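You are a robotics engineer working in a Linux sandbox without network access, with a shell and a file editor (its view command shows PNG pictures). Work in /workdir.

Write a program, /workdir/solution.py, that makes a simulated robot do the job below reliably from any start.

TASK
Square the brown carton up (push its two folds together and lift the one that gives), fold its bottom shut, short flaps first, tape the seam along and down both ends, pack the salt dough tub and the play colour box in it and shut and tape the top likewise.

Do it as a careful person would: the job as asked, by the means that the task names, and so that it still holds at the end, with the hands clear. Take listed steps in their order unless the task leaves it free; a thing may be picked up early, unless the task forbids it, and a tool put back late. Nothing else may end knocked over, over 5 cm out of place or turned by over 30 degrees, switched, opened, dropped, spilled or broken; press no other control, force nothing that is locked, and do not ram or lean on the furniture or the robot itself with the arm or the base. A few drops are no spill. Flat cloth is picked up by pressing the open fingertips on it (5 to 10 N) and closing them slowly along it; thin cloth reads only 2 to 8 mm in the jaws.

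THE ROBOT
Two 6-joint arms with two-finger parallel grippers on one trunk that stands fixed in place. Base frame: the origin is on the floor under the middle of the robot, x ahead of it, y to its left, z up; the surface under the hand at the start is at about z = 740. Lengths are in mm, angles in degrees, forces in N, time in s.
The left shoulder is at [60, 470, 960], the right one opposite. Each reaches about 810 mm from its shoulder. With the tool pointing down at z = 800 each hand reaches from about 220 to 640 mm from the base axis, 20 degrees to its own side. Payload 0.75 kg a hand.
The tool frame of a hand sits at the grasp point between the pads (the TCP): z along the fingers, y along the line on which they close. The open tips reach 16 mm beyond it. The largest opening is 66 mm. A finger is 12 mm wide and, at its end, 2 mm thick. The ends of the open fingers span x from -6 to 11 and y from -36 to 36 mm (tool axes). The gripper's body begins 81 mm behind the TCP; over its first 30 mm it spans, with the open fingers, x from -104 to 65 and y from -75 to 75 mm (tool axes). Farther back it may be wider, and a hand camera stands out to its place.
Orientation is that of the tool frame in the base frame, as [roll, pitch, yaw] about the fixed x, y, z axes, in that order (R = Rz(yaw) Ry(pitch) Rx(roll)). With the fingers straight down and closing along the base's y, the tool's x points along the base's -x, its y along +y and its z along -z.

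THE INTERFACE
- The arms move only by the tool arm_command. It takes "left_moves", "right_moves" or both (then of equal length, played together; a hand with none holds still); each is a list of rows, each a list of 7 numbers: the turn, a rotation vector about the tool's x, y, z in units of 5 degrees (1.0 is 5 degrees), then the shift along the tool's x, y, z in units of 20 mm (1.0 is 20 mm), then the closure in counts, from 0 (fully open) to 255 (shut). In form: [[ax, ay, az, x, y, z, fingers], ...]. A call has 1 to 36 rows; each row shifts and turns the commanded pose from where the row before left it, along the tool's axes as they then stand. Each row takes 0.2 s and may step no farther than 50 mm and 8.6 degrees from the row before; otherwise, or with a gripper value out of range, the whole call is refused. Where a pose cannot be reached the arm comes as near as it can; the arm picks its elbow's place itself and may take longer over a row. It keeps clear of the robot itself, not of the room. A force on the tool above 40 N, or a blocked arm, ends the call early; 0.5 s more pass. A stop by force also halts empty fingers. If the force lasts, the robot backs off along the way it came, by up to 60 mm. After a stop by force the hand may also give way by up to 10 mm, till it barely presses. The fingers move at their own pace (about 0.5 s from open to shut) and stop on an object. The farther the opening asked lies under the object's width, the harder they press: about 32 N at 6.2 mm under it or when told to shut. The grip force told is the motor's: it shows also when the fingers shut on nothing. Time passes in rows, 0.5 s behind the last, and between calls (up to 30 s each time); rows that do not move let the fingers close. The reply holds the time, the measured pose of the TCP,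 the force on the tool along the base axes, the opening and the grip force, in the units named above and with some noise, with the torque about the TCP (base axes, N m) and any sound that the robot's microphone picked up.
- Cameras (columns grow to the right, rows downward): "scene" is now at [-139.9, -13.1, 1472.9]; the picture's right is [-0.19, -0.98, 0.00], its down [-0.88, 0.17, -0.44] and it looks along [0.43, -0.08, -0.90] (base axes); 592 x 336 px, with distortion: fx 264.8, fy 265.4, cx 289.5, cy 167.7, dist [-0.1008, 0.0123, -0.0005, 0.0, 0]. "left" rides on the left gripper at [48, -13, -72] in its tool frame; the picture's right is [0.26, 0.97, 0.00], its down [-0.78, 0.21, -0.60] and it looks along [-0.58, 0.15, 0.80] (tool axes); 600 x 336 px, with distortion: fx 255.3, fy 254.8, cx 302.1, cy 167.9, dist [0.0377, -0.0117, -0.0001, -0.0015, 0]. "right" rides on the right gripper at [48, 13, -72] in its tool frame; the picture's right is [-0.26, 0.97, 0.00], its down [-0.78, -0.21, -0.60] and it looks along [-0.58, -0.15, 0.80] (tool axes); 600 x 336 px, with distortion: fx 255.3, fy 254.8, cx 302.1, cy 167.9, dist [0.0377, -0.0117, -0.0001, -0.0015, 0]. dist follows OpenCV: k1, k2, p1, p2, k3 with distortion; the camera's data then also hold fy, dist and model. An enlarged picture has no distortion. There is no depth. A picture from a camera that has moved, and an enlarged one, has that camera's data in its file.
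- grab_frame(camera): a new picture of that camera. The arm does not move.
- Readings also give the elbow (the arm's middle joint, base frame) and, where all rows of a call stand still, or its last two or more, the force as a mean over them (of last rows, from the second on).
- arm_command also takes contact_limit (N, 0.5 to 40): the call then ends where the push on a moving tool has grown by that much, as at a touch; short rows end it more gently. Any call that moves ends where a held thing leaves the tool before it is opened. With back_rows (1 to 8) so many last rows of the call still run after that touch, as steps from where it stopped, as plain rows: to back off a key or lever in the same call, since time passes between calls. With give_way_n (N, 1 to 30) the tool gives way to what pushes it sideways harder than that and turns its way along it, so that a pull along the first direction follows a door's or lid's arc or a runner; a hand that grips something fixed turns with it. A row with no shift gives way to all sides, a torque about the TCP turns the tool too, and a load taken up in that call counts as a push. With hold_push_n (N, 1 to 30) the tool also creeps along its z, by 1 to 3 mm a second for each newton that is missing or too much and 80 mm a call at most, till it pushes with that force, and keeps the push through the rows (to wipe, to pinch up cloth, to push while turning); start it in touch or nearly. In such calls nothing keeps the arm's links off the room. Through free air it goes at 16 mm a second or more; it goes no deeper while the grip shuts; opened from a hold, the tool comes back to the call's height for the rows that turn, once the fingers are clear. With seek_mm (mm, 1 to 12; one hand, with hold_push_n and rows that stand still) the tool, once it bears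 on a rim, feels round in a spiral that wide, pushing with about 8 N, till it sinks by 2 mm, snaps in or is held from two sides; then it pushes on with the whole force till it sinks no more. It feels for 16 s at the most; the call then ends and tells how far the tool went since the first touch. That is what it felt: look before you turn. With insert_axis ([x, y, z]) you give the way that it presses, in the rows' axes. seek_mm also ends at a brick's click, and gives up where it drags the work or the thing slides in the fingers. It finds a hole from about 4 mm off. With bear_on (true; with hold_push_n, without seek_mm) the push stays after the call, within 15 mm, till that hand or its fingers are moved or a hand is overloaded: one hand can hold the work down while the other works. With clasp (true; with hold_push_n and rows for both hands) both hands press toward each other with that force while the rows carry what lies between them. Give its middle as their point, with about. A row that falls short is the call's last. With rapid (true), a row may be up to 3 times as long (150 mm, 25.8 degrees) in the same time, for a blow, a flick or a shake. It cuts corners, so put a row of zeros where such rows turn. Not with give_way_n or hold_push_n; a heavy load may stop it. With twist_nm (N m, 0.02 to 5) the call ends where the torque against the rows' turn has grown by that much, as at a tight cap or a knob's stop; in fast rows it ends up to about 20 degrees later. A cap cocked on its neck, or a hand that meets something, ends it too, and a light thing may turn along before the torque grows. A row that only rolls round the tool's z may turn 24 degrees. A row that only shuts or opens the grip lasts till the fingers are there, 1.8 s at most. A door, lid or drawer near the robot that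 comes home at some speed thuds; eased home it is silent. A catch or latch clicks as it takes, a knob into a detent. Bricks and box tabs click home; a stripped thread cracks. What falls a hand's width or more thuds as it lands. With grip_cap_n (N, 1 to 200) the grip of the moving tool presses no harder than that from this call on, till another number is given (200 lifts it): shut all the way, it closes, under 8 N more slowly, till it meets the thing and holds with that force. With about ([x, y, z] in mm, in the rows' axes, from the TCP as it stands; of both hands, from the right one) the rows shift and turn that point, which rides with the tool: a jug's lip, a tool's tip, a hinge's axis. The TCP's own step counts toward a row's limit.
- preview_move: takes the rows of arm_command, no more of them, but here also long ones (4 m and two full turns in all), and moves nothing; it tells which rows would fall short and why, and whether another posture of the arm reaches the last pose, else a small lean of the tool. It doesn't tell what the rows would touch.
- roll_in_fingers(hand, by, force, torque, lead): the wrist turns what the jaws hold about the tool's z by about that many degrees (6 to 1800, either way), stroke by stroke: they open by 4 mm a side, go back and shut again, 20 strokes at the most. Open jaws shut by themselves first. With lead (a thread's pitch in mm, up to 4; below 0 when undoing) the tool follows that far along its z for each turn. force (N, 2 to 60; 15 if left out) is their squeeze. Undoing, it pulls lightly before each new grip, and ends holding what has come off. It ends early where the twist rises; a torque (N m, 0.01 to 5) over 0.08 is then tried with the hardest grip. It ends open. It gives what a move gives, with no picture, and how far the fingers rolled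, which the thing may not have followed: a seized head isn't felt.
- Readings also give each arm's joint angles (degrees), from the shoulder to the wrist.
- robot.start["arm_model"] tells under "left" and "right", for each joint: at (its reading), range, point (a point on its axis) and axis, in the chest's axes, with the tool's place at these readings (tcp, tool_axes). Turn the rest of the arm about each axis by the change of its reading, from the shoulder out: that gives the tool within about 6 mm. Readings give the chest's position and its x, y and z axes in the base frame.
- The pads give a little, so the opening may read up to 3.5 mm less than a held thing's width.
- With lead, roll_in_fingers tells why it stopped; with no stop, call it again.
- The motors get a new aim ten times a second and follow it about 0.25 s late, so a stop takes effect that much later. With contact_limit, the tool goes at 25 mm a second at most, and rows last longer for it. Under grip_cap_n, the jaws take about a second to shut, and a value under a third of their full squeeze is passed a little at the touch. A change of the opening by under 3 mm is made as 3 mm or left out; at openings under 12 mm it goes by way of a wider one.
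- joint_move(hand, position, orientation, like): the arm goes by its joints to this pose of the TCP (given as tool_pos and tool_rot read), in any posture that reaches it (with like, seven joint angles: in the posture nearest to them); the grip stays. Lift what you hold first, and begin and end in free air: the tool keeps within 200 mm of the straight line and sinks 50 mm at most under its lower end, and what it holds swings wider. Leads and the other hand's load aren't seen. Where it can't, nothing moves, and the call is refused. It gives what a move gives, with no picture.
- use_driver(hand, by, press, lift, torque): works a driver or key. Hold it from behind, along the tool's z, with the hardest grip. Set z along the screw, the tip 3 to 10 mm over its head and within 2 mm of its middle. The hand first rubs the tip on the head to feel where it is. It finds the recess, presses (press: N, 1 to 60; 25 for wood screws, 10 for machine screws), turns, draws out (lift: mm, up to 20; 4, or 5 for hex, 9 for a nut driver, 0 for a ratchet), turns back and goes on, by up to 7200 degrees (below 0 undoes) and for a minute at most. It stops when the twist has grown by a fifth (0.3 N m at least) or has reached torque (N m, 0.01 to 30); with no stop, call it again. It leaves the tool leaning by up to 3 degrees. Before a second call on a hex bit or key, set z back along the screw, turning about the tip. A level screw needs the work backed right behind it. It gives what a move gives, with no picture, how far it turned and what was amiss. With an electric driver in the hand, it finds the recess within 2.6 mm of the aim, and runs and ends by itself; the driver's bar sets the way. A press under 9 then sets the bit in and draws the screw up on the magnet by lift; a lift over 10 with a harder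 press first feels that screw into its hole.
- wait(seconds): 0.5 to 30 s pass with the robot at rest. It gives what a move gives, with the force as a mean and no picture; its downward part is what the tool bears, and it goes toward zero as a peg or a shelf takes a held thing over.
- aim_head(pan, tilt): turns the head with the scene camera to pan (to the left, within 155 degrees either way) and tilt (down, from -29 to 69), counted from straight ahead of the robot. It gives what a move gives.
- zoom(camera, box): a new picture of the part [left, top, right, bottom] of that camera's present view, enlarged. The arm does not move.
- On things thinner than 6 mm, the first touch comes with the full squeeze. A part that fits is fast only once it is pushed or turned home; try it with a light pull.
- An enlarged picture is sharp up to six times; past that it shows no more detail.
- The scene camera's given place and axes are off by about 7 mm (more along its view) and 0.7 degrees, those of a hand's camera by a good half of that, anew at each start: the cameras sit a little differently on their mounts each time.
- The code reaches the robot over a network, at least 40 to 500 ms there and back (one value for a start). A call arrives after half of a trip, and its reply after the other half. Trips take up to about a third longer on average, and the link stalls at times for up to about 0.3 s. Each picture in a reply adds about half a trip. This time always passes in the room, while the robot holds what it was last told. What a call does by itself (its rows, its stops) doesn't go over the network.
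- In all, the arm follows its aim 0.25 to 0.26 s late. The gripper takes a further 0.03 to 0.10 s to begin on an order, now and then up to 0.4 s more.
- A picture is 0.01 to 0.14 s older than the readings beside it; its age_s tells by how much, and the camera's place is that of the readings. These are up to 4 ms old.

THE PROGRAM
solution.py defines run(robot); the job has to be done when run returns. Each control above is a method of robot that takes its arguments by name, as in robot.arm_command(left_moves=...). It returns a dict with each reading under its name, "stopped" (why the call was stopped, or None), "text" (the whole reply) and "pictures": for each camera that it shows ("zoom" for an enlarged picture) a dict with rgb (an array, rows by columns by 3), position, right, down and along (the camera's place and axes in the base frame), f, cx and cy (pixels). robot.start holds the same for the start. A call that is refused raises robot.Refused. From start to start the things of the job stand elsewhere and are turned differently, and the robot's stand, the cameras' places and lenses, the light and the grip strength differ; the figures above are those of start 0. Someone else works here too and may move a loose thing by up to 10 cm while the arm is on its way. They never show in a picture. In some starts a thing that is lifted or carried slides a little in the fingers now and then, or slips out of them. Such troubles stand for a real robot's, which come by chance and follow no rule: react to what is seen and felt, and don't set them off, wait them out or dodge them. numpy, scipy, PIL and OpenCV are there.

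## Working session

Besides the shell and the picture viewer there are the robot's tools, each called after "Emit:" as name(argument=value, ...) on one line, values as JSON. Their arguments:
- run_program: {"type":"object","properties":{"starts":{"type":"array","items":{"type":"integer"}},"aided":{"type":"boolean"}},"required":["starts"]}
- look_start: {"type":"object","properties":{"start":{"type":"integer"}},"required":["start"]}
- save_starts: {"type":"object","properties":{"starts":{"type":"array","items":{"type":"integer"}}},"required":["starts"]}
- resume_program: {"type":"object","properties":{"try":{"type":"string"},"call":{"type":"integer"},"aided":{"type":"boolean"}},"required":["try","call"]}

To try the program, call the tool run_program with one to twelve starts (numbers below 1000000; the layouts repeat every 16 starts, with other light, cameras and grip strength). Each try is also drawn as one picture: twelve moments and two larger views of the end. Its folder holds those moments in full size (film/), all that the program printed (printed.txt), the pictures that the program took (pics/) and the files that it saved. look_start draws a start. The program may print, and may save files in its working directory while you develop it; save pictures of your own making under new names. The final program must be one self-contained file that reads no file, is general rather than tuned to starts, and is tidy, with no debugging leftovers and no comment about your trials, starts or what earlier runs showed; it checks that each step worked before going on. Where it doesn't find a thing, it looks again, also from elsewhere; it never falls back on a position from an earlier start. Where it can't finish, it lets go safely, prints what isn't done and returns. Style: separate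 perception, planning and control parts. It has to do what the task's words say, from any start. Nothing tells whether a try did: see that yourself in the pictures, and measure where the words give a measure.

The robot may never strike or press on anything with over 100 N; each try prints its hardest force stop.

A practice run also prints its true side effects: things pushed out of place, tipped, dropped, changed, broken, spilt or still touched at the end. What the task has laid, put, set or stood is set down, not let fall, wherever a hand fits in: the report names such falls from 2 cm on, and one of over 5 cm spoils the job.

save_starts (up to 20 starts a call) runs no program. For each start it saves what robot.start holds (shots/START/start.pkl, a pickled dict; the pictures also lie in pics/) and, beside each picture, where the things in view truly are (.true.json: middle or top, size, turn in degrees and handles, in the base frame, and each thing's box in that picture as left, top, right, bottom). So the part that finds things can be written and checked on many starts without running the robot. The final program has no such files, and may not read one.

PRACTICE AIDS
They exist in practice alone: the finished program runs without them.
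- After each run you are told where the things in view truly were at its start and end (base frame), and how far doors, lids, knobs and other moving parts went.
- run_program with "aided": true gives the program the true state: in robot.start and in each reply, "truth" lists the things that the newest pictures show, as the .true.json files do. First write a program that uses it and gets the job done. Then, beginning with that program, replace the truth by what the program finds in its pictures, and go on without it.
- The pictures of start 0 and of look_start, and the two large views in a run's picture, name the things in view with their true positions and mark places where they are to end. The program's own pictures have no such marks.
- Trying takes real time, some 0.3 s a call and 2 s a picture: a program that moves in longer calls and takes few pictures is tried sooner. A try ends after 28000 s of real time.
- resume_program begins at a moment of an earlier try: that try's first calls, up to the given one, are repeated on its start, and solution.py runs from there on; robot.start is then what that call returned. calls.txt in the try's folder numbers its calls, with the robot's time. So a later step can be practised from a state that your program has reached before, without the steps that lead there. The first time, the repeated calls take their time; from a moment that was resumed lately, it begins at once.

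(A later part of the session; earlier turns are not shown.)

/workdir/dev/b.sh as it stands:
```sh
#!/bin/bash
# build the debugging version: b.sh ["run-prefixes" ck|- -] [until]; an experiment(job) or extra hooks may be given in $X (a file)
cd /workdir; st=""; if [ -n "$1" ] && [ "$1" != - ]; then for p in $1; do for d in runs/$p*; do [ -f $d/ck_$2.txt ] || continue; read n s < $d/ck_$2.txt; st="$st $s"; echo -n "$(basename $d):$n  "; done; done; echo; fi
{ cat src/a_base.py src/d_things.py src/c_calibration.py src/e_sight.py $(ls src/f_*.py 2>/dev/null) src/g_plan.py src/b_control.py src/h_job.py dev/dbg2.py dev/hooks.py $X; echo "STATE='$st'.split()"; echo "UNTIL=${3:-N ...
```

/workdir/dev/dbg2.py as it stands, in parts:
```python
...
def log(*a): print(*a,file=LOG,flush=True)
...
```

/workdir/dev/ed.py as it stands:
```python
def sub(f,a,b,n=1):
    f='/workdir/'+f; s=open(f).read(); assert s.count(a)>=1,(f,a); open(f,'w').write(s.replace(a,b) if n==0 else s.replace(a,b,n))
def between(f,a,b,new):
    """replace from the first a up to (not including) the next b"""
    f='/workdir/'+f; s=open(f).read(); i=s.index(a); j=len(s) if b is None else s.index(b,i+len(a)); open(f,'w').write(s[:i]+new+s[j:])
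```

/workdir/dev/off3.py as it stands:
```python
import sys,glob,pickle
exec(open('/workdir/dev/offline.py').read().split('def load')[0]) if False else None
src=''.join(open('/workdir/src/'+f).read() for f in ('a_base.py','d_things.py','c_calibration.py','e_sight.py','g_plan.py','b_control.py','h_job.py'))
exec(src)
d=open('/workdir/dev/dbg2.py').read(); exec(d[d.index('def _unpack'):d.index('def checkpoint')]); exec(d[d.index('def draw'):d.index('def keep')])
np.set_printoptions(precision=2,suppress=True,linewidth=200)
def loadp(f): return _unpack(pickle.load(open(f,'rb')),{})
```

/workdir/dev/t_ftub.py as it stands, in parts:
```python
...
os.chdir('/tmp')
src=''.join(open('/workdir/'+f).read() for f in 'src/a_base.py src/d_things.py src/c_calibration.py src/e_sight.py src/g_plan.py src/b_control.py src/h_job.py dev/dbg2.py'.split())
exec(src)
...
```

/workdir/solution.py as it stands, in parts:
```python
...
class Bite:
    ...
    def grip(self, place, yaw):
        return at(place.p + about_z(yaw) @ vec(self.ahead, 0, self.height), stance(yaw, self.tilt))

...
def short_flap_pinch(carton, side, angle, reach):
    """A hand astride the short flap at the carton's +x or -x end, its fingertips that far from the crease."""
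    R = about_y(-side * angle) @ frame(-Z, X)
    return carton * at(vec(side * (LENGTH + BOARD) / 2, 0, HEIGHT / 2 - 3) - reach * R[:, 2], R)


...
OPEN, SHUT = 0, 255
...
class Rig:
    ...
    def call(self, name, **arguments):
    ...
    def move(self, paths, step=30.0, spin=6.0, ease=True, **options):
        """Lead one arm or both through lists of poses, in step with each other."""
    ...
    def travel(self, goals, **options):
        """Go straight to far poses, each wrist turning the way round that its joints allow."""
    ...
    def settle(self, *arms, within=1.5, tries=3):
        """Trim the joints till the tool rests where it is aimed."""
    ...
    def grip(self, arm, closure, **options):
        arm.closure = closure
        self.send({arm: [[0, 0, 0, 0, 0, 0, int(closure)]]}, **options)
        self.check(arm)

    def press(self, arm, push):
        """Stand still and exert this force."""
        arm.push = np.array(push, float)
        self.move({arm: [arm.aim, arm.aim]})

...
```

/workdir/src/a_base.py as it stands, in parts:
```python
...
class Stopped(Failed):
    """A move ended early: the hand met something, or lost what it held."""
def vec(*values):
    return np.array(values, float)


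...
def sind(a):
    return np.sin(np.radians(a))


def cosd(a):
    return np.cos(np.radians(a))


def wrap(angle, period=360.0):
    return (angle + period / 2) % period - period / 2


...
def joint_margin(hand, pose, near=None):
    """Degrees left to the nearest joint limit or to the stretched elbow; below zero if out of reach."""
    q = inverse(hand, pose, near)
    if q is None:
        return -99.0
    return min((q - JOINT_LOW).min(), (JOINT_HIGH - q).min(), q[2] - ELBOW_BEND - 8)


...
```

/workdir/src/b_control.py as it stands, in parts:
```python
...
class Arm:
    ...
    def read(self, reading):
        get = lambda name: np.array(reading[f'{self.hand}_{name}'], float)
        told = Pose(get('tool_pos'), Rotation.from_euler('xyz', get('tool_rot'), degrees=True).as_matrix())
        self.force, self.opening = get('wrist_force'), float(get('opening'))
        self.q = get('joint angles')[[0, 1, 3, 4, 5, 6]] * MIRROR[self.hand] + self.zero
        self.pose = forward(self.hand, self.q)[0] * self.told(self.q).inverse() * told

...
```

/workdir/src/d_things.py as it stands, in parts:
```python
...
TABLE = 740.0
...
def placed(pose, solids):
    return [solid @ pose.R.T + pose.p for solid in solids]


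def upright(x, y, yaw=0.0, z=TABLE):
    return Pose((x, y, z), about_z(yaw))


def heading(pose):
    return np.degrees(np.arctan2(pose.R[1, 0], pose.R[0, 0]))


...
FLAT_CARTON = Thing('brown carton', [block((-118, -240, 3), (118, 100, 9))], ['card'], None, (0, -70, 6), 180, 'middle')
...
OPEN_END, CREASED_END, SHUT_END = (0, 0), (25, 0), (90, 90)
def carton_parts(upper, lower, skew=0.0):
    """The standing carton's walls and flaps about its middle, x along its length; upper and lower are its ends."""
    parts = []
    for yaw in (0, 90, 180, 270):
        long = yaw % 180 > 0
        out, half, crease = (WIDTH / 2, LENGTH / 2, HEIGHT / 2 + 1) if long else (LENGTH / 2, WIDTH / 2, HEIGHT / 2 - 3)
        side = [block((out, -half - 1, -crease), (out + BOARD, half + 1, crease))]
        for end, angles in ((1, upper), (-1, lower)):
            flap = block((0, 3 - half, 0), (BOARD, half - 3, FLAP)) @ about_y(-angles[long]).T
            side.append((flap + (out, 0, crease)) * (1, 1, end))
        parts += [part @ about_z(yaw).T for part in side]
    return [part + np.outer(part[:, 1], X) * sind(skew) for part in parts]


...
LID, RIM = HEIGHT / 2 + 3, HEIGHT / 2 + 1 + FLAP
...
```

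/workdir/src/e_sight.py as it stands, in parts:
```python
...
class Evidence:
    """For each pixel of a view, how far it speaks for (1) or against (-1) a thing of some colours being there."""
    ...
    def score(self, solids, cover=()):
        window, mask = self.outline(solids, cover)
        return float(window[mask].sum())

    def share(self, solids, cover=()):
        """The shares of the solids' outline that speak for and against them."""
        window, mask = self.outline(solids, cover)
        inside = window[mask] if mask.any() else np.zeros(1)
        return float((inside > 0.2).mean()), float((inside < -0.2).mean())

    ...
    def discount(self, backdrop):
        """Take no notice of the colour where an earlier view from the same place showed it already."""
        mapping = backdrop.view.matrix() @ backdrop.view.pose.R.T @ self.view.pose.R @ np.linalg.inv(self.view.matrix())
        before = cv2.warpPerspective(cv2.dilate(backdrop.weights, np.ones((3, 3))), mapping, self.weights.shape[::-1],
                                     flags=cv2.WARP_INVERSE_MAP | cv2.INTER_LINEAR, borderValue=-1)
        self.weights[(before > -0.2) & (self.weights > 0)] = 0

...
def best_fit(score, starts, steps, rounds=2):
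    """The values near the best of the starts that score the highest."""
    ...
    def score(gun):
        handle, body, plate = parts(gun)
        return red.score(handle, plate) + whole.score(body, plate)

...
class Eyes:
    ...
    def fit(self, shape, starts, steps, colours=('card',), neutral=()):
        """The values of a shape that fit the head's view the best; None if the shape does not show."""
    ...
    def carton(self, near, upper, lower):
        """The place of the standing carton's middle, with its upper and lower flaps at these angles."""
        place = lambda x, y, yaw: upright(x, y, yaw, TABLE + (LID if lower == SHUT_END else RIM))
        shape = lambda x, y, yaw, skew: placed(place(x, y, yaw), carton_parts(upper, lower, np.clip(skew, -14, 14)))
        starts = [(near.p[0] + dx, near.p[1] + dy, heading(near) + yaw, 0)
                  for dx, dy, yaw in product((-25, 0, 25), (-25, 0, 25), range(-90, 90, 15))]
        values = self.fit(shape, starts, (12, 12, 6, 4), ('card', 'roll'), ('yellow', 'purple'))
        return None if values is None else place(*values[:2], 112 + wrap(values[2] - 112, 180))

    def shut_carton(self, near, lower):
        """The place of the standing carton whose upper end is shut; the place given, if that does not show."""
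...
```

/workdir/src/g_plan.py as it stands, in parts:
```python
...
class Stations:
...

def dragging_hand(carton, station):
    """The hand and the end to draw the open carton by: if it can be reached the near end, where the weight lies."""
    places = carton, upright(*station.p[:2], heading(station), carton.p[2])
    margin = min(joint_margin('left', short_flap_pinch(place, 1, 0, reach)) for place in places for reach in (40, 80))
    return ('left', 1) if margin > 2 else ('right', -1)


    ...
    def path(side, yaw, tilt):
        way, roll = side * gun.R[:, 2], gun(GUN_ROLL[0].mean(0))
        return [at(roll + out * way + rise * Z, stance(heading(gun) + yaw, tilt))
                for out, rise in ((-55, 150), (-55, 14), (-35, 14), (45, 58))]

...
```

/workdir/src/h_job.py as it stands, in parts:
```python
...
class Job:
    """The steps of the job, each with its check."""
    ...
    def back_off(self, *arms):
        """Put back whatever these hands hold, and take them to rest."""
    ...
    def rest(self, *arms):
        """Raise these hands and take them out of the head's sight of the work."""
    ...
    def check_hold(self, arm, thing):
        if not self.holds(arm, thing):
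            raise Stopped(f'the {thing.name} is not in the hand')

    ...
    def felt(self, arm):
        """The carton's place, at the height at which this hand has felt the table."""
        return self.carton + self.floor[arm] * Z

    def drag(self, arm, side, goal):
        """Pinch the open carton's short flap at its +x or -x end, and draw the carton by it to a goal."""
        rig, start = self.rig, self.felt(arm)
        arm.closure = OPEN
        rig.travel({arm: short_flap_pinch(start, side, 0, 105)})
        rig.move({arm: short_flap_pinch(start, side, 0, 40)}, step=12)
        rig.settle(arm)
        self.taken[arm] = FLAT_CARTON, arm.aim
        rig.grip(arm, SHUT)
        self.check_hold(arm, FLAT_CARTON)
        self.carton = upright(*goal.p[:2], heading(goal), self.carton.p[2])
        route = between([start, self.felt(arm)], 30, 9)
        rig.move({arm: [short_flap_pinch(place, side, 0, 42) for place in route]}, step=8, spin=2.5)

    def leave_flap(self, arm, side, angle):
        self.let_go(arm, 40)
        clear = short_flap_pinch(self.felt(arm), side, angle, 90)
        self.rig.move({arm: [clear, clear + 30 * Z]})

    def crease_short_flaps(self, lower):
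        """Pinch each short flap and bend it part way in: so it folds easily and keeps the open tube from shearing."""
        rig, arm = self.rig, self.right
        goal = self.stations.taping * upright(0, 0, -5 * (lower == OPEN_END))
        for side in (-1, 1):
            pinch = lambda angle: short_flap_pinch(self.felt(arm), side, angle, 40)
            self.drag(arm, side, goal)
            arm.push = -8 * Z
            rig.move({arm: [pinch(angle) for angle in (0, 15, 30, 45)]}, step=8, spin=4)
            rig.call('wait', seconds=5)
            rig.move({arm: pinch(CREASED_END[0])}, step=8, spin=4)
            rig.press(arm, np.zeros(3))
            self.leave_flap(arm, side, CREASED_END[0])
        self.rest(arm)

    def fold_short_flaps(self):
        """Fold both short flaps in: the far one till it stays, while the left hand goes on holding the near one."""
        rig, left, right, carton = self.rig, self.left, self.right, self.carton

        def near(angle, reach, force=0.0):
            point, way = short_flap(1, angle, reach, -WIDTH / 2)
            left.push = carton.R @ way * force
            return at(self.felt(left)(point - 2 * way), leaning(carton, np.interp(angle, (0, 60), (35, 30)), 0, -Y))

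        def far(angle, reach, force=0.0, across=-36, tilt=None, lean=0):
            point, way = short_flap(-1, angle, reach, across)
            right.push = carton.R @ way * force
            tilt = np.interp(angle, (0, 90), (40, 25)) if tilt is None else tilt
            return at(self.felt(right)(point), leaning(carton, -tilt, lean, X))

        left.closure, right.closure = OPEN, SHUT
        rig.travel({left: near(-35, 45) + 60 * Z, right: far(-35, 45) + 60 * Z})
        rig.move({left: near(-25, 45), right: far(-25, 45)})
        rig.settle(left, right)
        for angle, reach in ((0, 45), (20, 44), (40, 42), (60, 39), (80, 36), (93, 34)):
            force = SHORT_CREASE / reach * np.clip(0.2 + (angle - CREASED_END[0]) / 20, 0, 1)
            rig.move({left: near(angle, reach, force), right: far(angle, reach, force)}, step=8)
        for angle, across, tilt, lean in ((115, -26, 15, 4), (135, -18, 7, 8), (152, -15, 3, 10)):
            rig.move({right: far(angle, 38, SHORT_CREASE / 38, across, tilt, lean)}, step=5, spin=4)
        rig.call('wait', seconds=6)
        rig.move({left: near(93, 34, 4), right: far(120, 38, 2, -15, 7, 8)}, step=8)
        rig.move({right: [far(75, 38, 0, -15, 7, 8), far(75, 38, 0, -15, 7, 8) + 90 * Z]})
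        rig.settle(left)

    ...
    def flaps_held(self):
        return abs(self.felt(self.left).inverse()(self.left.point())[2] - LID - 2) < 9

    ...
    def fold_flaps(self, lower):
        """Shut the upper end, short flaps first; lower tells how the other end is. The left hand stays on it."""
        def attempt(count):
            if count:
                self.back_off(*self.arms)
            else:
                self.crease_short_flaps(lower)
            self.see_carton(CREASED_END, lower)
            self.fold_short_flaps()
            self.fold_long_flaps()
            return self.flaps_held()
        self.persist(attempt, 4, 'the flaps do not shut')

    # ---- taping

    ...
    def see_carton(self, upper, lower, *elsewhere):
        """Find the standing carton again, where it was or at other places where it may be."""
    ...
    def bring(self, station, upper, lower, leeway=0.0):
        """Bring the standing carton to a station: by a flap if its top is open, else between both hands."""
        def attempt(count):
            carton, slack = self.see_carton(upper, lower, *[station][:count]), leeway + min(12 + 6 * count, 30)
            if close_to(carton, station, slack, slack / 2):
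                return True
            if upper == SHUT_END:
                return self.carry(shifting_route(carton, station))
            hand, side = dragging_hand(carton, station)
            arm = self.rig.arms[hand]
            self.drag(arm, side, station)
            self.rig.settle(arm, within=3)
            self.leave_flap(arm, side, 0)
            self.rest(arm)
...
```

View /workdir/view/a.png

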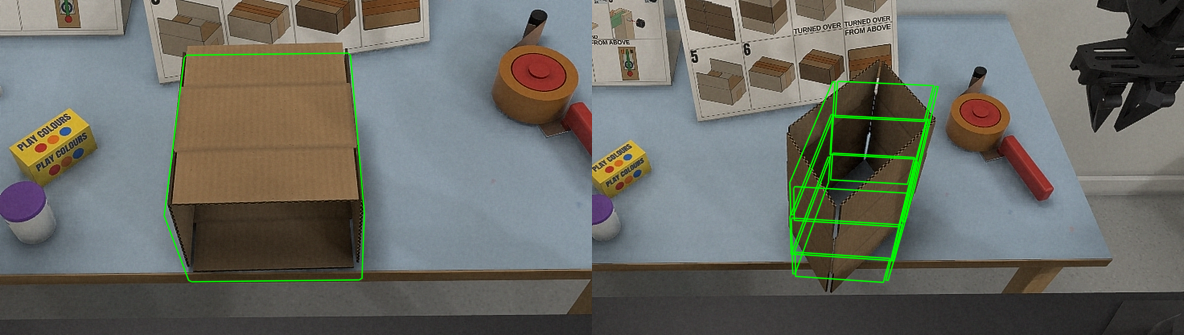

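```bash
cd /workdir && cat > dev/t_skew2.py <<'E'
exec(open('/workdir/dev/t_glare.py').read().split('def cases')[0])
from multiprocessing import Pool
cv2.setNumThreads(1)
def truth(T):
    W=[T['brown carton %s wall'%w]['centre'] for w in('left','right') if 'brown carton %s wall'%w in T]
    f=vec(*T['brown carton']['centre']); yaw=T['brown carton']['yaw']%180
    ang=next(T[k]['now'] for k in('brown carton left wall','brown carton right wall') if k in T)
    b=T.get('brown carton back wall'); c=np.mean(W,0) if len(W)==2 else (f+b['centre'])/2
    return vec(*c[:2],yaw,90-ang)
def files():
    for d in sorted(glob.glob('/workdir/runs/1[3-7]*')):
        if not os.path.exists(d+'/ck_5.txt') or not os.path.exists(d+'/ck_6.txt'): continue
        n5,n6=(int(open(d+f'/ck_{k}.txt').read(12).split()[0]) for k in (5,6))
        yield [f for f in sorted(glob.glob(d+'/*_carton.pkl')) if n5<int(os.path.basename(f)[:4])<n6][-1]
P0=carton_parts(OPEN_END,OPEN_END)
def sheared(s): return [p@np.array([[1,0,0],[sind(s),cosd(s),0],[0,0,1]]) for p in P0]
def one(f):
    view,tints_,backdrop,T,r=loadp(f); t=truth(T); out=[np.r_[r[:2],r[2],np.clip(r[3],-14,14)]-t]
    e=Evidence(view,tints_['scene'],('card','roll'),('yellow','purple')); e.discount(backdrop)
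    near=(350,-115,135); sc=[]
    for lim,skews in VAR:
        shape=lambda x,y,yaw,s:placed(upright(x,y,yaw,TABLE+RIM),sheared(np.clip(s,*lim)))
        starts=[(near[0]+dx,near[1]+dy,near[2]+yaw,s) for dx,dy,yaw,s in product((-25,0,25),(-25,0,25),range(-90,90,15),skews)]
        v=best_fit(lambda v:e.score(shape(*v)),starts,(12,12,6,4),rounds=3); v[3]=np.clip(v[3],*lim); out.append(v-t); sc.append(e.share(shape(*v)))
    out=np.array(out); out[:,2]=wrap(out[:,2],180)
    return f.split('/')[3],t,out,sc
VAR=[((-14,40),(0,)),((-14,40),(0,20)),((-5,40),(5,20,35))]
if __name__=='__main__':
    with Pool(2) as p: R=p.map(one,list(files()))
    np.set_printoptions(precision=0)
    A=np.array([r[2] for r in R])
    for k in range(A.shape[1]): print(k,'d',np.percentile(np.hypot(A[:,k,0],A[:,k,1]),[50,90,100]),'yaw',np.percentile(abs(A[:,k,2]),[50,90,100]),'skew',np.percentile(A[:,k,3],[0,50,100]))
    for n,t,o,sc in R:
        if t[3]>9 or abs(o[:,2]).max()>5: print(n,t,*o,np.round(np.array(sc[-1])*100))
E
time python3 dev/t_skew2.py
```

```text
0 d [ 6. 11. 19.] yaw [ 1.  2. 25.] skew [-34.   3.   5.]
1 d [ 5. 11. 19.] yaw [ 1.  2. 21.] skew [-24.   3.   5.]
2 d [ 5. 10. 12.] yaw [1. 2. 3.] skew [1. 3. 5.]
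3 d [ 6.  9. 12.] yaw [1. 2. 3.] skew [1. 3. 5.]
142_start103 [360. -88. 136.  18.] [  2. -12.  13. -11.] [-1. -6.  0.  2.] [-1. -6.  0.  2.] [-1. -6.  0.  2.] [91.  1.]
142_start104 [353. -90. 134.  16.] [ 1.  2. -1. -2.] [4. 2. 1. 3.] [4. 2. 1. 3.] [4. 2. 1. 3.] [92.  2.]
143_start114 [ 352. -108.  134.   16.] [ 2.  3. -1. -2.] [2. 4. 1. 2.] [2. 4. 1. 2.] [2. 4. 1. 2.] [94.  1.]
148_start215 [362. -88. 135.  19.] [ 3. -6.  8. -5.] [-1. -4.  1.  2.] [-1. -4.  1.  2.] [-1. -4.  1.  2.] [92.  1.]
149_start231 [362. -88. 135.  19.] [ 2. -8.  5. -5.] [-1. -4.  1.  2.] [-2. -4.  1.  2.] [-2. -4.  1.  2.] [91.  2.]
150_start248 [359. -96. 135.  17.] [ 2. -2.  3. -3.] [2. 1. 1. 3.] [2. 0. 0. 2.] [2. 0. 0. 2.] [90.  1.]
150_start264 [356. -94. 134.  16.] [ 4.  1. -1. -2.] [4. 1. 2. 3.] [4. 1. 1. 3.] [4. 1. 1. 3.] [91.  2.]
159_start402 [ 360. -102.  134.   11.] [0. 4. 1. 3.] [1. 4. 2. 2.] [1. 4. 1. 2.] [1. 4. 1. 2.] [92.  1.]
159_start407 [356. -92. 136.  16.] [-3. -5. -2. -2.] [-3. -5.  0.  2.] [-3. -5.  0.  2.] [-3. -5.  0.  2.] [92.  1.]
171_start439 [358. -87. 136.  20.] [-13. -14.  25. -34.] [-15. -12.  21. -24.] [-2. -4. -0.  2.] [-2. -4. -0.  2.] [90.  0.]
real	0m42.189s
user	1m17.335s
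sys	0m0.387s
```

```bash
cd /workdir && cat > /tmp/e.py <<'E'
import sys; sys.path.insert(0,'/workdir/dev')
from ed import *
sub('src/d_things.py','''    return [part + np.outer(part[:, 1], X) * sind(skew) for part in parts]''','''    return [part @ np.array([X, (sind(skew), cosd(skew), 0), Z]) for part in parts]''')
between('src/e_sight.py','''        """The place of the standing carton's middle, with its upper''','''        values = self.fit(shape, starts, (12, 12, 6, 4)''','''        """The place of the standing carton's middle, with its upper and lower flaps at these angles.

        While both ends are open, its walls may have sheared well back toward flat."""
        skews, most = ((0,), 14) if SHUT_END in (upper, lower) else ((0, 20), 40)
        place = lambda x, y, yaw: upright(x, y, yaw, TABLE + (LID if lower == SHUT_END else RIM))
        shape = lambda x, y, yaw, skew: placed(place(x, y, yaw), carton_parts(upper, lower, np.clip(skew, -14, most)))
        starts = [(near.p[0] + dx, near.p[1] + dy, heading(near) + yaw, skew)
                  for dx, dy, yaw, skew in product((-25, 0, 25), (-25, 0, 25), range(-90, 90, 15), skews)]
''')
between('src/h_job.py','    def drag(self','    def leave_flap','''    def drag(self, arm, side, angle, goal):
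        """Pinch the open carton's short flap at its +x or -x end, bent in by angle, and draw the carton to a goal."""
        rig, start = self.rig, self.felt(arm)
        arm.closure = OPEN
        rig.travel({arm: short_flap_pinch(start, side, angle, 105)})
        rig.move({arm: short_flap_pinch(start, side, angle, 40)}, step=12)
        rig.settle(arm)
        self.taken[arm] = FLAT_CARTON, arm.aim
        rig.grip(arm, SHUT)
        self.check_hold(arm, FLAT_CARTON)
        self.carton = upright(*goal.p[:2], heading(goal), self.carton.p[2])
        route = between([start, self.felt(arm)], 30, 9)
        rig.move({arm: [short_flap_pinch(place, side, angle, 42) for place in route]}, step=8, spin=2.5)

''')
between('src/h_job.py','    def crease_short_flaps','    def fold_short_flaps','''    def crease_short_flap(self, side, goal):
        """Pinch a short flap and bend it part way in: so it folds easily and keeps the open tube from shearing."""
        rig, arm = self.rig, self.right
        pinch = lambda angle: short_flap_pinch(self.felt(arm), side, angle, 40)
        self.drag(arm, side, 0, goal)
        arm.push = -8 * Z
        rig.move({arm: [pinch(angle) for angle in (0, 15, 30, 45)]}, step=8, spin=4)
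        rig.call('wait', seconds=5)
        rig.move({arm: pinch(CREASED_END[0])}, step=8, spin=4)
        rig.press(arm, np.zeros(3))
        self.leave_flap(arm, side, CREASED_END[0])

''')
between('src/h_job.py','''        """Shut the upper end, short flaps first; lower''','''            self.fold_short_flaps()
''','''        """Shut the upper end, short flaps first; lower tells how the other end is. The left hand stays on it."""
        station, straight = self.stations.taping, [1, -1]

        def attempt(count):
            if count:
                self.back_off(*self.arms)
                self.see_carton(OPEN_END if straight else CREASED_END, lower)
            while straight:
                self.crease_short_flap(straight[-1], station * upright(0, 0, -5 * (lower == OPEN_END)))
                straight.pop()
            self.rest(self.right)
            self.bring(station, CREASED_END, lower, 25)
''')
sub('src/h_job.py','''            self.drag(arm, side, station)
            self.rig.settle(arm, within=3)
            self.leave_flap(arm, side, 0)''','''            self.drag(arm, side, upper[0], station)
            self.rig.settle(arm, within=3)
            self.leave_flap(arm, side, upper[0])''')
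E
python3 /tmp/e.py; grep -n "drag(\|crease_short" src/*.py dev/x_full.py; cat > dev/t_crease.py <<'E'
exec(open('/workdir/dev/t_glare.py').read().split('def cases')[0])
O=[]
for d in sorted(glob.glob('/workdir/runs/1[3-7]*')):
    for a,b in((6,7),(12,13)):
        if not all(os.path.exists(d+f'/ck_{k}.txt') for k in(2,a,b)): continue
        n5,n6=(int(open(d+f'/ck_{k}.txt').read(12).split()[0]) for k in (a,b))
        st=re.search(r'stations \[.*?\] \[(.*?)\]',open(d+'/log.txt').read())[1]
        F=[f for f in sorted(glob.glob(d+'/*_carton.pkl')) if n5<int(os.path.basename(f)[:4])<n6]
        r=loadp(F[0])[4]; O.append((a,np.linalg.norm(r[:2]-vec(*map(float,st.split()))),wrap(r[2]-135,180),r[3],len(F)))
O=np.array(O)
for a in(6,12): print(a,(O[:,0]==a).sum(),np.percentile(O[O[:,0]==a,1:],[0,5,50,95,100],axis=0).T.round(1).tolist())
E
python3 dev/t_crease.py; sed -n 1978,2048p solution.py
```

```text
src/h_job.py:398:    def drag(self, arm, side, angle, goal):
src/h_job.py:417:    def crease_short_flap(self, side, goal):
src/h_job.py:421:        self.drag(arm, side, 0, goal)
src/h_job.py:527:                self.crease_short_flap(straight[-1], station * upright(0, 0, -5 * (lower == OPEN_END)))
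src/h_job.py:860:            self.drag(arm, side, upper[0], station)
6 96 [[2.9, 3.9, 9.2, 15.8, 41.2], [-1.7, -1.0, 0.9, 3.3, 4.4], [3.6, 4.7, 7.2, 9.5, 10.1], [1.0, 1.0, 1.0, 1.0, 1.0]]
12 93 [[0.3, 1.6, 4.9, 7.9, 9.0], [-1.7, -1.1, 0.1, 1.7, 2.7], [-0.9, -0.5, 0.9, 2.3, 3.7], [1.0, 1.0, 1.0, 1.0, 1.0]]
    def fold_short_flaps(self):
        """Fold both short flaps in: the far one till it stays, while the left hand goes on holding the near one."""
        rig, left, right, carton = self.rig, self.left, self.right, self.carton

        def near(angle, reach, force=0.0):
            point, way = short_flap(1, angle, reach, -WIDTH / 2)
            left.push = carton.R @ way * force
            return at(self.felt(left)(point - 2 * way), leaning(carton, np.interp(angle, (0, 60), (35, 30)), 0, -Y))

        def far(angle, reach, force=0.0, across=-36, tilt=None, lean=0):
            point, way = short_flap(-1, angle, reach, across)
            right.push = carton.R @ way * force
            tilt = np.interp(angle, (0, 90), (40, 25)) if tilt is None else tilt
            return at(self.felt(right)(point), leaning(carton, -tilt, lean, X))

        left.closure, right.closure = OPEN, SHUT
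        rig.travel({left: near(-35, 45) + 60 * Z, right: far(-35, 45) + 60 * Z})
        rig.move({left: near(-25, 45), right: far(-25, 45)})
        rig.settle(left, right)
        for angle, reach in ((0, 45), (20, 44), (40, 42), (60, 39), (80, 36), (93, 34)):
            force = SHORT_CREASE / reach * np.clip(0.2 + (angle - CREASED_END[0]) / 20, 0, 1)
            rig.move({left: near(angle, reach, force), right: far(angle, reach, force)}, step=8)
        for angle, across, tilt, lean in ((115, -26, 15, 4), (135, -18, 7, 8), (152, -15, 3, 10)):
            rig.move({right: far(angle, 38, SHORT_CREASE / 38, across, tilt, lean)}, step=5, spin=4)
        rig.call('wait', seconds=6)
        rig.move({left: near(93, 34, 4), right: far(120, 38, 2, -15, 7, 8)}, step=8)
        rig.move({right: [far(75, 38, 0, -15, 7, 8), far(75, 38, 0, -15, 7, 8) + 90 * Z]})
        rig.settle(left)

    def fold_long_flaps(self):
        """Fold the long flaps over the short ones, and leave the open left hand holding both."""
        rig, left, right, carton = self.rig, self.left, self.right, self.carton

        def shut_finger(angle, reach, force=0.0):
            point, way = long_flap(1, angle, reach, 32)
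            right.push = carton.R @ way * force
            return at(self.felt(right)(point), leaning(carton, -28, np.interp(angle, (0, 60), (15, 27)), Y))

        def outer_finger(angle, reach, force=0.0):
            left.push = carton.R @ long_flap(-1, angle, reach, 0)[1] * force
            return flap_holder(self.felt(left), angle, reach)

        for opening in (51, 36):
            left.closure = closure(opening)
            rig.move({left: [left.aim + carton.R @ Y * 7] * 2})
        rig.travel({right: shut_finger(-25, 58) + 60 * Z})
        rig.move({right: shut_finger(-20, 58)})
        rig.settle(right)
        holding = left.push
        for angle, reach in ((0, 58), (15, 58), (30, 56), (45, 54), (60, 51), (75, 48), (90, 46)):
            goal = shut_finger(angle, reach, LONG_CREASE / reach * min(1, 0.15 + angle / 20))
            left.push = holding - right.push * (1, 1, 0)
            rig.move({right: goal, left: left.aim}, step=8)
            lag = (goal(TIP) - right.point()) @ unit(right.push)
            if lag > (3 if np.linalg.norm(right.force) > 23 else 9):
                raise Stopped('a long flap has jammed')
        rig.press(right, -15 * Z)
        left.push = np.zeros(3)
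        rig.grip(left, closure(50))
        left.closure = OPEN
        rig.move({left: [left.aim + 40 * Z, outer_finger(-10, 54)]}, step=12)
        for angle, reach in ((0, 54), (15, 53), (30, 51), (45, 46), (60, 40), (75, 33), (90, 28)):
            goal = outer_finger(angle, reach, LONG_CREASE / max(reach, 40) * min(1, 0.15 + angle / 20))
            right.push = -15 * Z - left.push * (1, 1, 0)
            rig.move({left: goal, right: right.aim}, step=8)
        rig.press(left, -14 * Z)
        right.push = np.zeros(3)
        rig.move({right: right.aim + carton.R @ vec(-10, 20, 40)})
        rig.press(left, -20 * Z)
        self.rest(right)
```

```bash
cd /workdir && cat > /tmp/e.py <<'E'
import sys; sys.path.insert(0,'/workdir/dev')
from ed import *
sub('src/h_job.py','self.bring(station, CREASED_END, lower, 25)','self.bring(station, CREASED_END, lower, 35)')
sub('src/h_job.py','dragging_hand(carton, station)','dragging_hand(carton, upper[0], station)')
sub('src/g_plan.py','def dragging_hand(carton, station):','def dragging_hand(carton, angle, station):')
sub('src/g_plan.py','''    margin = min(joint_margin('left', short_flap_pinch(place, 1, 0, reach)) for place in places for reach in (40, 80))
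    return ('left', 1) if margin > 2 else ('right', -1)''','''    pinches = [short_flap_pinch(place, 1, angle, reach) for place in places for reach in (40, 80)]
    return ('left', 1) if min(joint_margin('left', pinch) for pinch in pinches) > 2 else ('right', -1)''')
E
python3 /tmp/e.py; cat > dev/x_refold.py <<'E'
def experiment(job):
    """the second pinch stops once, and the creased carton is then left off its station"""
    crease=Job.crease_short_flap; n=[0]
    def faulty(self,side,goal):
        n[0]+=1
        if n[0]==2:
            self.rig.travel({self.right: short_flap_pinch(self.felt(self.right), side, 0, 105)}); raise Stopped('test')
        crease(self,side,goal*upright(-25,-55,-18,0) if n[0]==3 else goal)
    Job.crease_short_flap=faulty
    job.fold_flaps(OPEN_END if job.carton.p[2]>TABLE+90 else SHUT_END); carton('end'); log('held',job.flaps_held())
E
X="dev/x_full.py dev/x_refold.py" dev/b.sh "171_start431" 6; read n s < runs/171_start435/ck_12.txt; echo $n; cp -r src bak/src_172
```

```text
171_start431:171  
458
```

Emit:
resume_program(try="171_start431", call=171, aided=true)

```text
start 431: the program ran to its end; ended at 402 s after 90 calls; force stops 0; side effects: parcel back bottom is still touched; parcel front bottom is still touched; picture: runs/172_start431/film.png
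truly, at the start (base frame, mm): salt dough tub middle [492.0, 74.0, 771.0], turned 126.0 degrees; brown carton inside top [471.0, -101.0, 813.0], turned -101.0 degrees; play colour box middle [373.0, 150.0, 765.0], turned -126.0 degrees; brown carton back bottom flap middle [404.0, -230.0, 751.0], turned to 0.0 degrees (shut 90.0, open 0.0); brown carton front bottom flap middle [430.0, -93.0, 742.0], turned to 0.0 degrees (shut 90.0, open 0.0); brown carton left bottom flap middle [439.0, -64.0, 748.0], turned to 0.0 degrees (shut 90.0, open 0.0); brown carton back wall middle [486.0, -246.0, 751.0], turned to 178.0 degrees (shut 90.0, open 0.0); brown carton left wall middle [518.0, -79.0, 748.0], turned to 2.0 degrees (shut 90.0, open 0.0); noodle die middle [378.0, 350.0, 747.0], turned 90.0 degrees; brown carton back top flap middle [568.0, -262.0, 751.0], turned to 0.0 degrees (shut 90.0, open 0.0); pin cap middle [473.0, 350.0, 749.0], turned 90.0 degrees; red tape gun middle [473.0, -427.0, 769.0], turned 20.0 degrees; brown carton front top flap middle [595.0, -124.0, 742.0], turned to 0.0 degrees (shut 90.0, open 0.0); brown carton left top flap middle [596.0, -94.0, 748.0], turned to 0.0 degrees (shut 90.0, open 0.0); press piston middle [578.0, 345.0, 777.0], turned 90.0 degrees; star die middle [388.0, 440.0, 747.0], turned 90.0 degrees
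truly, at the end (base frame, mm): brown carton middle [317.0, -164.0, 859.0], turned -43.0 degrees; salt dough tub middle [354.0, 273.0, 771.0], turned 87.0 degrees; brown carton inside top [367.0, -112.0, 901.0], turned -43.0 degrees; play colour box middle [465.0, 259.0, 765.0], turned -45.0 degrees; brown carton left bottom flap middle [319.0, -69.0, 903.0], turned to 90.0 degrees (shut 90.0, open 0.0); brown carton left wall middle [294.0, -43.0, 859.0], turned to 88.1 degrees (shut 90.0, open 0.0); brown carton front bottom flap middle [342.0, -138.0, 907.0], turned to 90.3 degrees (shut 90.0, open 0.0); brown carton back bottom flap middle [395.0, -88.0, 907.0], turned to 90.3 degrees (shut 90.0, open 0.0); brown carton back wall middle [419.0, -62.0, 859.0], turned to 91.9 degrees (shut 90.0, open 0.0); brown carton right bottom flap middle [417.0, -158.0, 902.0], turned to 91.2 degrees (shut 90.0, open 0.0); brown carton left top flap middle [294.0, -43.0, 779.0], turned to 0.0 degrees (shut 90.0, open 0.0); brown carton front top flap middle [318.0, -164.0, 775.0], turned to 0.6 degrees (shut 90.0, open 0.0); brown carton back top flap middle [418.0, -64.0, 775.0], turned to 2.5 degrees (shut 90.0, open 0.0); brown carton right wall middle [442.0, -183.0, 859.0], turned to 88.1 degrees (shut 90.0, open 0.0); brown carton right top flap middle [442.0, -183.0, 779.0], turned to -0.0 degrees (shut 90.0, open 0.0); red tape gun middle [473.0, -427.0, 769.0], turned 20.0 degrees
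truly, parts that move: brown carton back bottom flap turns from 90 (shut) to 0 (open) degrees: 0 at the start, -9.5 to 90.3 on the way, 90.3 at the end; brown carton front bottom flap turns from 90 (shut) to 0 (open) degrees: 0 at the start, 0 to 90.4 on the way, 90.3 at the end; brown carton left bottom flap turns from 90 (shut) to 0 (open) degrees: 0 at the start, -0.9 to 96 on the way, 90 at the end; brown carton back wall turns from 90 (shut) to 0 (open) degrees: 178 at the start, 45 to 178 on the way, 91.9 at the end; brown carton left wall turns from 90 (shut) to 0 (open) degrees: 2 at the start, 2 to 135 on the way, 88.1 at the end; brown carton back top flap turns from 90 (shut) to 0 (open) degrees: 0 at the start, -1.6 to 2.5 on the way, 2.5 at the end; brown carton front top flap turns from 90 (shut) to 0 (open) degrees: 0 at the start, 0 to 4.9 on the way, 0.6 at the end; brown carton left top flap turns from 90 (shut) to 0 (open) degrees: 0 at the start, 0 to 0 on the way, 0 at the end
```

```bash
cd /workdir && cp bak/solution_169.py solution.py; cut -c1-150 runs/172_start431/log.txt; echo; sed -n '/== ck 2/,/== ck 3/p' runs/171_start432/log.txt | cut -c1-150; python3 dev/rec.py 171_start432 76 84 l | cut -c1-170; echo; grep -h "== ck\|see box\|see tub" runs/171_start429/log.txt | cut -c1-70 | awk '{$1=$1};1' | sed 's/== ck \([0-9]*\) call \([0-9]*\).*/<\1:\2>/; s/see //; s/\[.*\] *\(NO\)\? *err/\1/' | tr '\n' ' '
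```

```text
   182 BACK OFF ('faulty:2724', ('test',))
   T back [ 362 -118  859  134] bw=94 lw=86 rbf=24 rw=86 t90
   186 BACK OFF ('faulty:2724', ('test',))
   T back [ 362 -118  859  134] bw=94 lw=86 rbf=24 rw=86 t90
   191 fit carton [ 356.7 -118.7  135.4    8. ] ('true', array([ 361.6, -118.2,  859. ,  134. ]))
   206 fit carton [430.5 -95.  115.2   5.9] ('true', array([435.5, -94.8, 859. , 114. ]))
   216 fit carton [ 366.  -113.2  136.1    4.1] ('true', array([ 371.7, -115.3,  859. ,  135. ]))
   T short [ 367 -111  859  136]  t90
   held z [69.7  3.1 52.7]
   T end [ 366 -112  859  137]  t90
held True
DONE 402.2

== ck 2 call 58 t=80
   59 see tub S [296.4  71.9   0. ]  err [-3.6 -0.1 -0. ]
   60 see tub S [296.4  71.9   0. ]  err [-3.6 -0.1 -0. ]
   62 see tub H [293.7  71.2   0. ]  err [-6.3 -0.8 -0. ]
   75 see tub S [351.9 251.5   0. ]  err [-3.1 -1.5 -0. ]
   76 see tub S [351.9 251.5   0. ]  err [-3.1 -1.5 -0. ]
   77 see box S [461.1 126.    2.2]  err [-4.9 -2.   1.2]
   79 see box H [459.9 125.8  -0. ]  err [-6.1 -2.2 -1. ]
   84 BACK OFF ('check_hold:1713', ('the play colour box is not in the hand',))
   T back [472 -96  -2] bw=178 t0
   90 see box S [521.7 100.7   0.7]  err [-3.3 -2.3  0.7]
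   92 see box H [519.4 101.3   0.4]  err [-5.6 -1.7  0.4]
   109 see box S [476.8 230.5 133.8]  err [-5.2 -2.5 -0.2]
== ck 3 call 110 t=153
76 find:1650 B472,-96,742,-2 L-159,430,248 e0,0,0 F-5,2,-3
77 find:1650 B472,-96,742,-2 L-159,430,248 e0,0,0 F-5,2,-3
78 pick:1689 B472,-96,742,-2 L-49,220,111 e0,0,1 F-8,9,0
79 pick:1690 B472,-96,742,-2 L-49,220,111 e0,0,1 F-8,9,0
80 seize:1700 B472,-96,742,-2 L-18,225,69 e2,3,-1 F0,-1,3
81 seize:1701 B472,-96,742,-2 L-22,219,69 e-2,-2,-1 F-8,6,1
82 seize:1701 B472,-96,742,-2 L-19,219,70 e0,-2,0 F0,0,-6
83 seize:1702 B472,-96,742,-2 L-20,221,26 e0,0,1 F1,-2,2
84 seize:1705 B472,-96,742,-2 L-20,221,25 e-1,0,0 F-2,2,1

<1:43> 49 tub S  [-1.8 0.5 0. ] 51 box S  [-3.4 -0.8 -0.2] <2:58> 59 tub S  [-1.6 0.1 0. ] 60 tub S  [-1.1 0.3 0. ] 62 tub H  [-2.8 -0.8 0. ] 74 tub S  [-1.5 1.4 0. ] 75 tub S  [-1.2 1.5 0. ] 76 box S  [-3.6 -0.8 -0.1] 78 box H  [-4.3 -3.9 -1.4] 93 box S  [-3. -0.6 0.8] 95 box H  [-3.2 -1.7 -0.8] 109 box S  [-4. 1. 1.5] <3:110> <4:140> <5:183> <6:198> <7:270> <8:354> <9:436> 438 tub S  [-0.9 1. 0. ] 439 tub S  [-1.1 0.9 0. ] 453 tub H  [-1.7 -1.2 0. ] <10:473> 475 box S  [-3.7 0.9 1.8] 477 box H  [0.2 1. 0.5] <11:499> <12:511> <13:585> <14:671> 
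```

```bash
cd /workdir && cat > dev/t_audit.py <<'E'
import glob,re,os,numpy as np,collections
np.set_printoptions(precision=0,suppress=True,linewidth=200)
wrap=lambda a,p:(a+p/2)%p-p/2
S=collections.defaultdict(list); T=collections.defaultdict(list); B=collections.Counter()
for d in sorted(glob.glob('/workdir/runs/1[4-7]*')):
    if not os.path.exists(d+'/ck_1.txt') or not os.path.exists(d+'/log.txt'): continue
    step=1; tag=os.path.basename(d).replace('start','')
    for l in open(d+'/log.txt'):
        if m:=re.match(r'== ck (\d+)',l): step=int(m[1])+1
        elif m:=re.match(r"\s*(\d+) fit carton (None|\[.*?\]) \('true', array\(\[(.*?)\]",l):
            t=np.array([float(v) for v in m[3].split(',')])
            if m[2]=='None': S[step].append((tag+':'+m[1],999,999)); continue
            e=np.array([float(v) for v in m[2][1:-1].split()]); S[step].append((tag+':'+m[1],np.hypot(*(e[:2]-t[:2])),abs(wrap(e[2]-t[-1],180))))
        elif m:=re.match(r'\s*\d+ taped (\w+) ([\d.]+)',l): T[step,m[1]].append((float(m[2]),tag))
        elif m:=re.match(r'\s*\d+ BACK OFF \(\'(\w+):\d+\', \(\'(.{0,44})',l): B[step,m[1],m[2]]+=1
for s,v in sorted(S.items()):
    a=np.array([x[1:] for x in v]); print('step',s,len(v),'d',np.percentile(a[:,0],[50,95]),'yaw',np.percentile(a[:,1],[50,95]),[(x[0],round(x[1]),round(x[2])) for x in v if x[1]>22 or x[2]>7][:7])
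for k,v in sorted(T.items()): v.sort(); print(k,len(v),v[:3],'max',v[-1])
for k,n in sorted(B.items()): print(n,k)
E
python3 dev/t_audit.py | cut -c1-300
```

```text
step 6 91 d [ 5. 23.] yaw [1. 3.] [('142_103:252', 34, 13), ('148_215:172', 30, 8), ('149_231:193', 30, 6), ('150_248:152', 24, 3), ('171_439:171', 35, 25)]
step 7 93 d [ 5. 10.] yaw [2. 3.] [('171_439:186', 37, 3), ('171_439:241', 7, 11), ('171_439:253', 10, 58)]
step 8 197 d [ 6. 10.] yaw [2. 4.] []
step 9 376 d [ 7. 10.] yaw [1. 4.] [('168_415:379', 23, 3)]
step 10 455 d [ 7. 12.] yaw [1. 3.] [('168_415:381', 23, 3), ('168_415:384', 23, 3)]
step 11 296 d [ 7. 13.] yaw [1. 3.] [('159_408:419', 5, 8)]
step 12 178 d [ 7. 12.] yaw [2. 3.] []
step 13 89 d [ 6. 10.] yaw [2. 3.] []
step 14 204 d [ 7. 12.] yaw [2. 5.] []
(8, 'far') 85 [(0.138, '150_246'), (0.183, '148_214'), (0.187, '142_105')] max (0.573, '148_213')
(8, 'near') 87 [(0.01, '150_245'), (0.014, '142_104'), (0.065, '141_16')] max (0.61, '142_103')
(8, 'seam') 87 [(0.315, '168_415'), (0.323, '143_115'), (0.327, '149_235')] max (0.409, '148_212')
(9, 'seam') 85 [(0.002, '148_209'), (0.002, '150_249'), (0.002, '159_408')] max (0.05, '150_262')
(14, 'far') 84 [(0.18, '149_233'), (0.183, '149_234'), (0.185, '150_246')] max (0.446, '141_29')
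(14, 'near') 87 [(0.007, '143_118'), (0.022, '148_215'), (0.025, '148_209')] max (0.356, '168_423')
(14, 'seam') 87 [(0.309, '150_246'), (0.315, '142_105'), (0.318, '171_429')] max (0.408, '148_212')
2 (3, 'attempt', 'stopped in row 6 (left hand): the held thing')
7 (3, 'check_hold', "the play colour box is not in the hand',))")
16 (3, 'check_hold', "the salt dough tub is not in the hand',))")
6 (3, 'pick', "the play colour box stands out of reach',))")
2 (5, 'lift_fold', 'stopped in row 1 (left hand): the force on t')
1 (5, 'lift_fold', 'stopped in row 4 (left hand): the force on t')
3 (7, 'drag', 'stopped in row 1 (right hand): the force on ')
2 (7, 'fold_short_flaps', "a hand fell short of its aim',))")
1 (8, 'check_hold', "the tape gun is not in the hand',))")
1 (8, 'return_gun', 'stopped in row 8 (right hand): the held thin')
1 (8, 'show_gun', 'stopped in row 6 (right hand): the held thin')
1 (8, 'take_gun', 'stopped in row 14 (right hand): the held thi')
1 (8, 'take_gun', 'stopped in row 5 (right hand): the held thin')
1 (8, 'take_gun', 'stopped in row 6 (right hand): the held thin')
1 (8, 'take_gun', 'stopped in row 9 (right hand): the held thin')
1 (8, 'tape_near_end', "the roller does not get on the near wall',))")
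6 (10, 'check_hold', "the salt dough tub is not in the hand',))")
1 (10, 'stow', 'stopped in row 11 (left hand): the held thin')
2 (11, 'check_hold', "the play colour box is not in the hand',))")
1 (11, 'stow', 'stopped in row 11 (left hand): the held thin')
1 (14, 'catch_tape', 'stopped in row 1 (right hand): the force on ')
1 (14, 'fetch_gun', 'stopped in row 14 (right hand): the held thi')
1 (14, 'fetch_gun', 'stopped in row 5 (right hand): the held thin')
1 (14, 'return_gun', 'stopped in row 19 (right hand): the held thi')
1 (14, 'return_gun', 'stopped in row 3 (right hand): the held thin')
1 (14, 'return_gun', 'stopped in row 6 (right hand): the held thin')
1 (14, 'roll', 'stopped in row 6 (left hand): the force on t')
1 (14, 'show_gun', 'stopped in row 28 (right hand): the held thi')
1 (14, 'take_gun', 'stopped in row 5 (right hand): the held thin')
1 (14, 'take_gun', 'stopped in row 6 (right hand): the held thin')
1 (14, 'tape_near_end', "the roller does not get on the near wall',))")
```

```bash
cd /workdir && grep -l "stands out of reach" runs/1[4-7]*/log.txt; cat > dev/t_miss.py <<'E'
import glob,re,os,numpy as np
for d in sorted(glob.glob('/workdir/runs/1[4-7]*')):
    if not os.path.exists(d+'/ck_1.txt') or not os.path.exists(d+'/log.txt'): continue
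    last={}; pend=None
    for l in open(d+'/log.txt'):
        if m:=re.match(r'\s*(\d+) see (\w+) ([SH]) \[(.*?)\] *(NO)? *err *\[(.*)\]',l):
            t=np.array([float(v) for v in m[4].split()[:2]])-np.array([float(v) for v in m[6].split()[:2]])
            if pend==m[2]: print(os.path.basename(d).replace('start',''),pend,'moved',round(np.linalg.norm(t-last[pend])),end=' | '); pend=None
            last[m[2]]=t
        elif m:=re.search(r'BACK OFF.*(tub|box) is not in the hand',l): pend=m[1]
E
python3 dev/t_miss.py; echo; for d in runs/1[4-7]*; do [ -f $d/ck_1.txt ] && ! grep -q "^DONE" $d/log.txt && echo "$d $(grep -h CRASH $d/log.txt | cut -c1-110)"; done
```

```text
runs/140_start29/log.txt
140_19 box moved 74 | 140_73 tub moved 59 | 141_18 tub moved 66 | 142_103 tub moved 64 | 143_121 tub moved 60 | 148_209 box moved 90 | 148_211 tub moved 54 | 148_215 tub moved 73 | 148_217 box moved 93 | 149_234 tub moved 96 | 149_237 tub moved 75 | 149_239 tub moved 67 | 150_249 box moved 67 | 150_250 box moved 92 | 150_254 box moved 95 | 150_257 tub moved 72 | 153_307 tub moved 45 | 159_400 box moved 80 | 159_401 tub moved 100 | 159_407 tub moved 97 | 159_409 box moved 80 | 159_410 tub moved 76 | 168_418 tub moved 60 | 171_432 box moved 64 | 
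runs/140_start29 CRASH Failed('the play colour box cannot be moved out of the way') [('make_room', 1603), ('park', 1599), ('per
runs/143_start121 CRASH Failed('the carton does not stay square') [('square_up', 1784), ('persist', 1502)]
runs/153_start307 CRASH Failed('the salt dough tub is not to be seen') [('<lambda>', 2346), ('pack', 2337), ('persist', 1500), (
runs/159_start406 CRASH Failed('the salt dough tub cannot be moved out of the way') [('make_room', 1751), ('park', 1748), ('pers
runs/171_start439 CRASH Failed('the flaps do not shut') [('<lambda>', 2467), ('fold_flaps', 2085), ('persist', 1585)]
```

```bash
cd /workdir
X="dev/x_full.py" dev/b.sh - -
```

```text
(no output)
```

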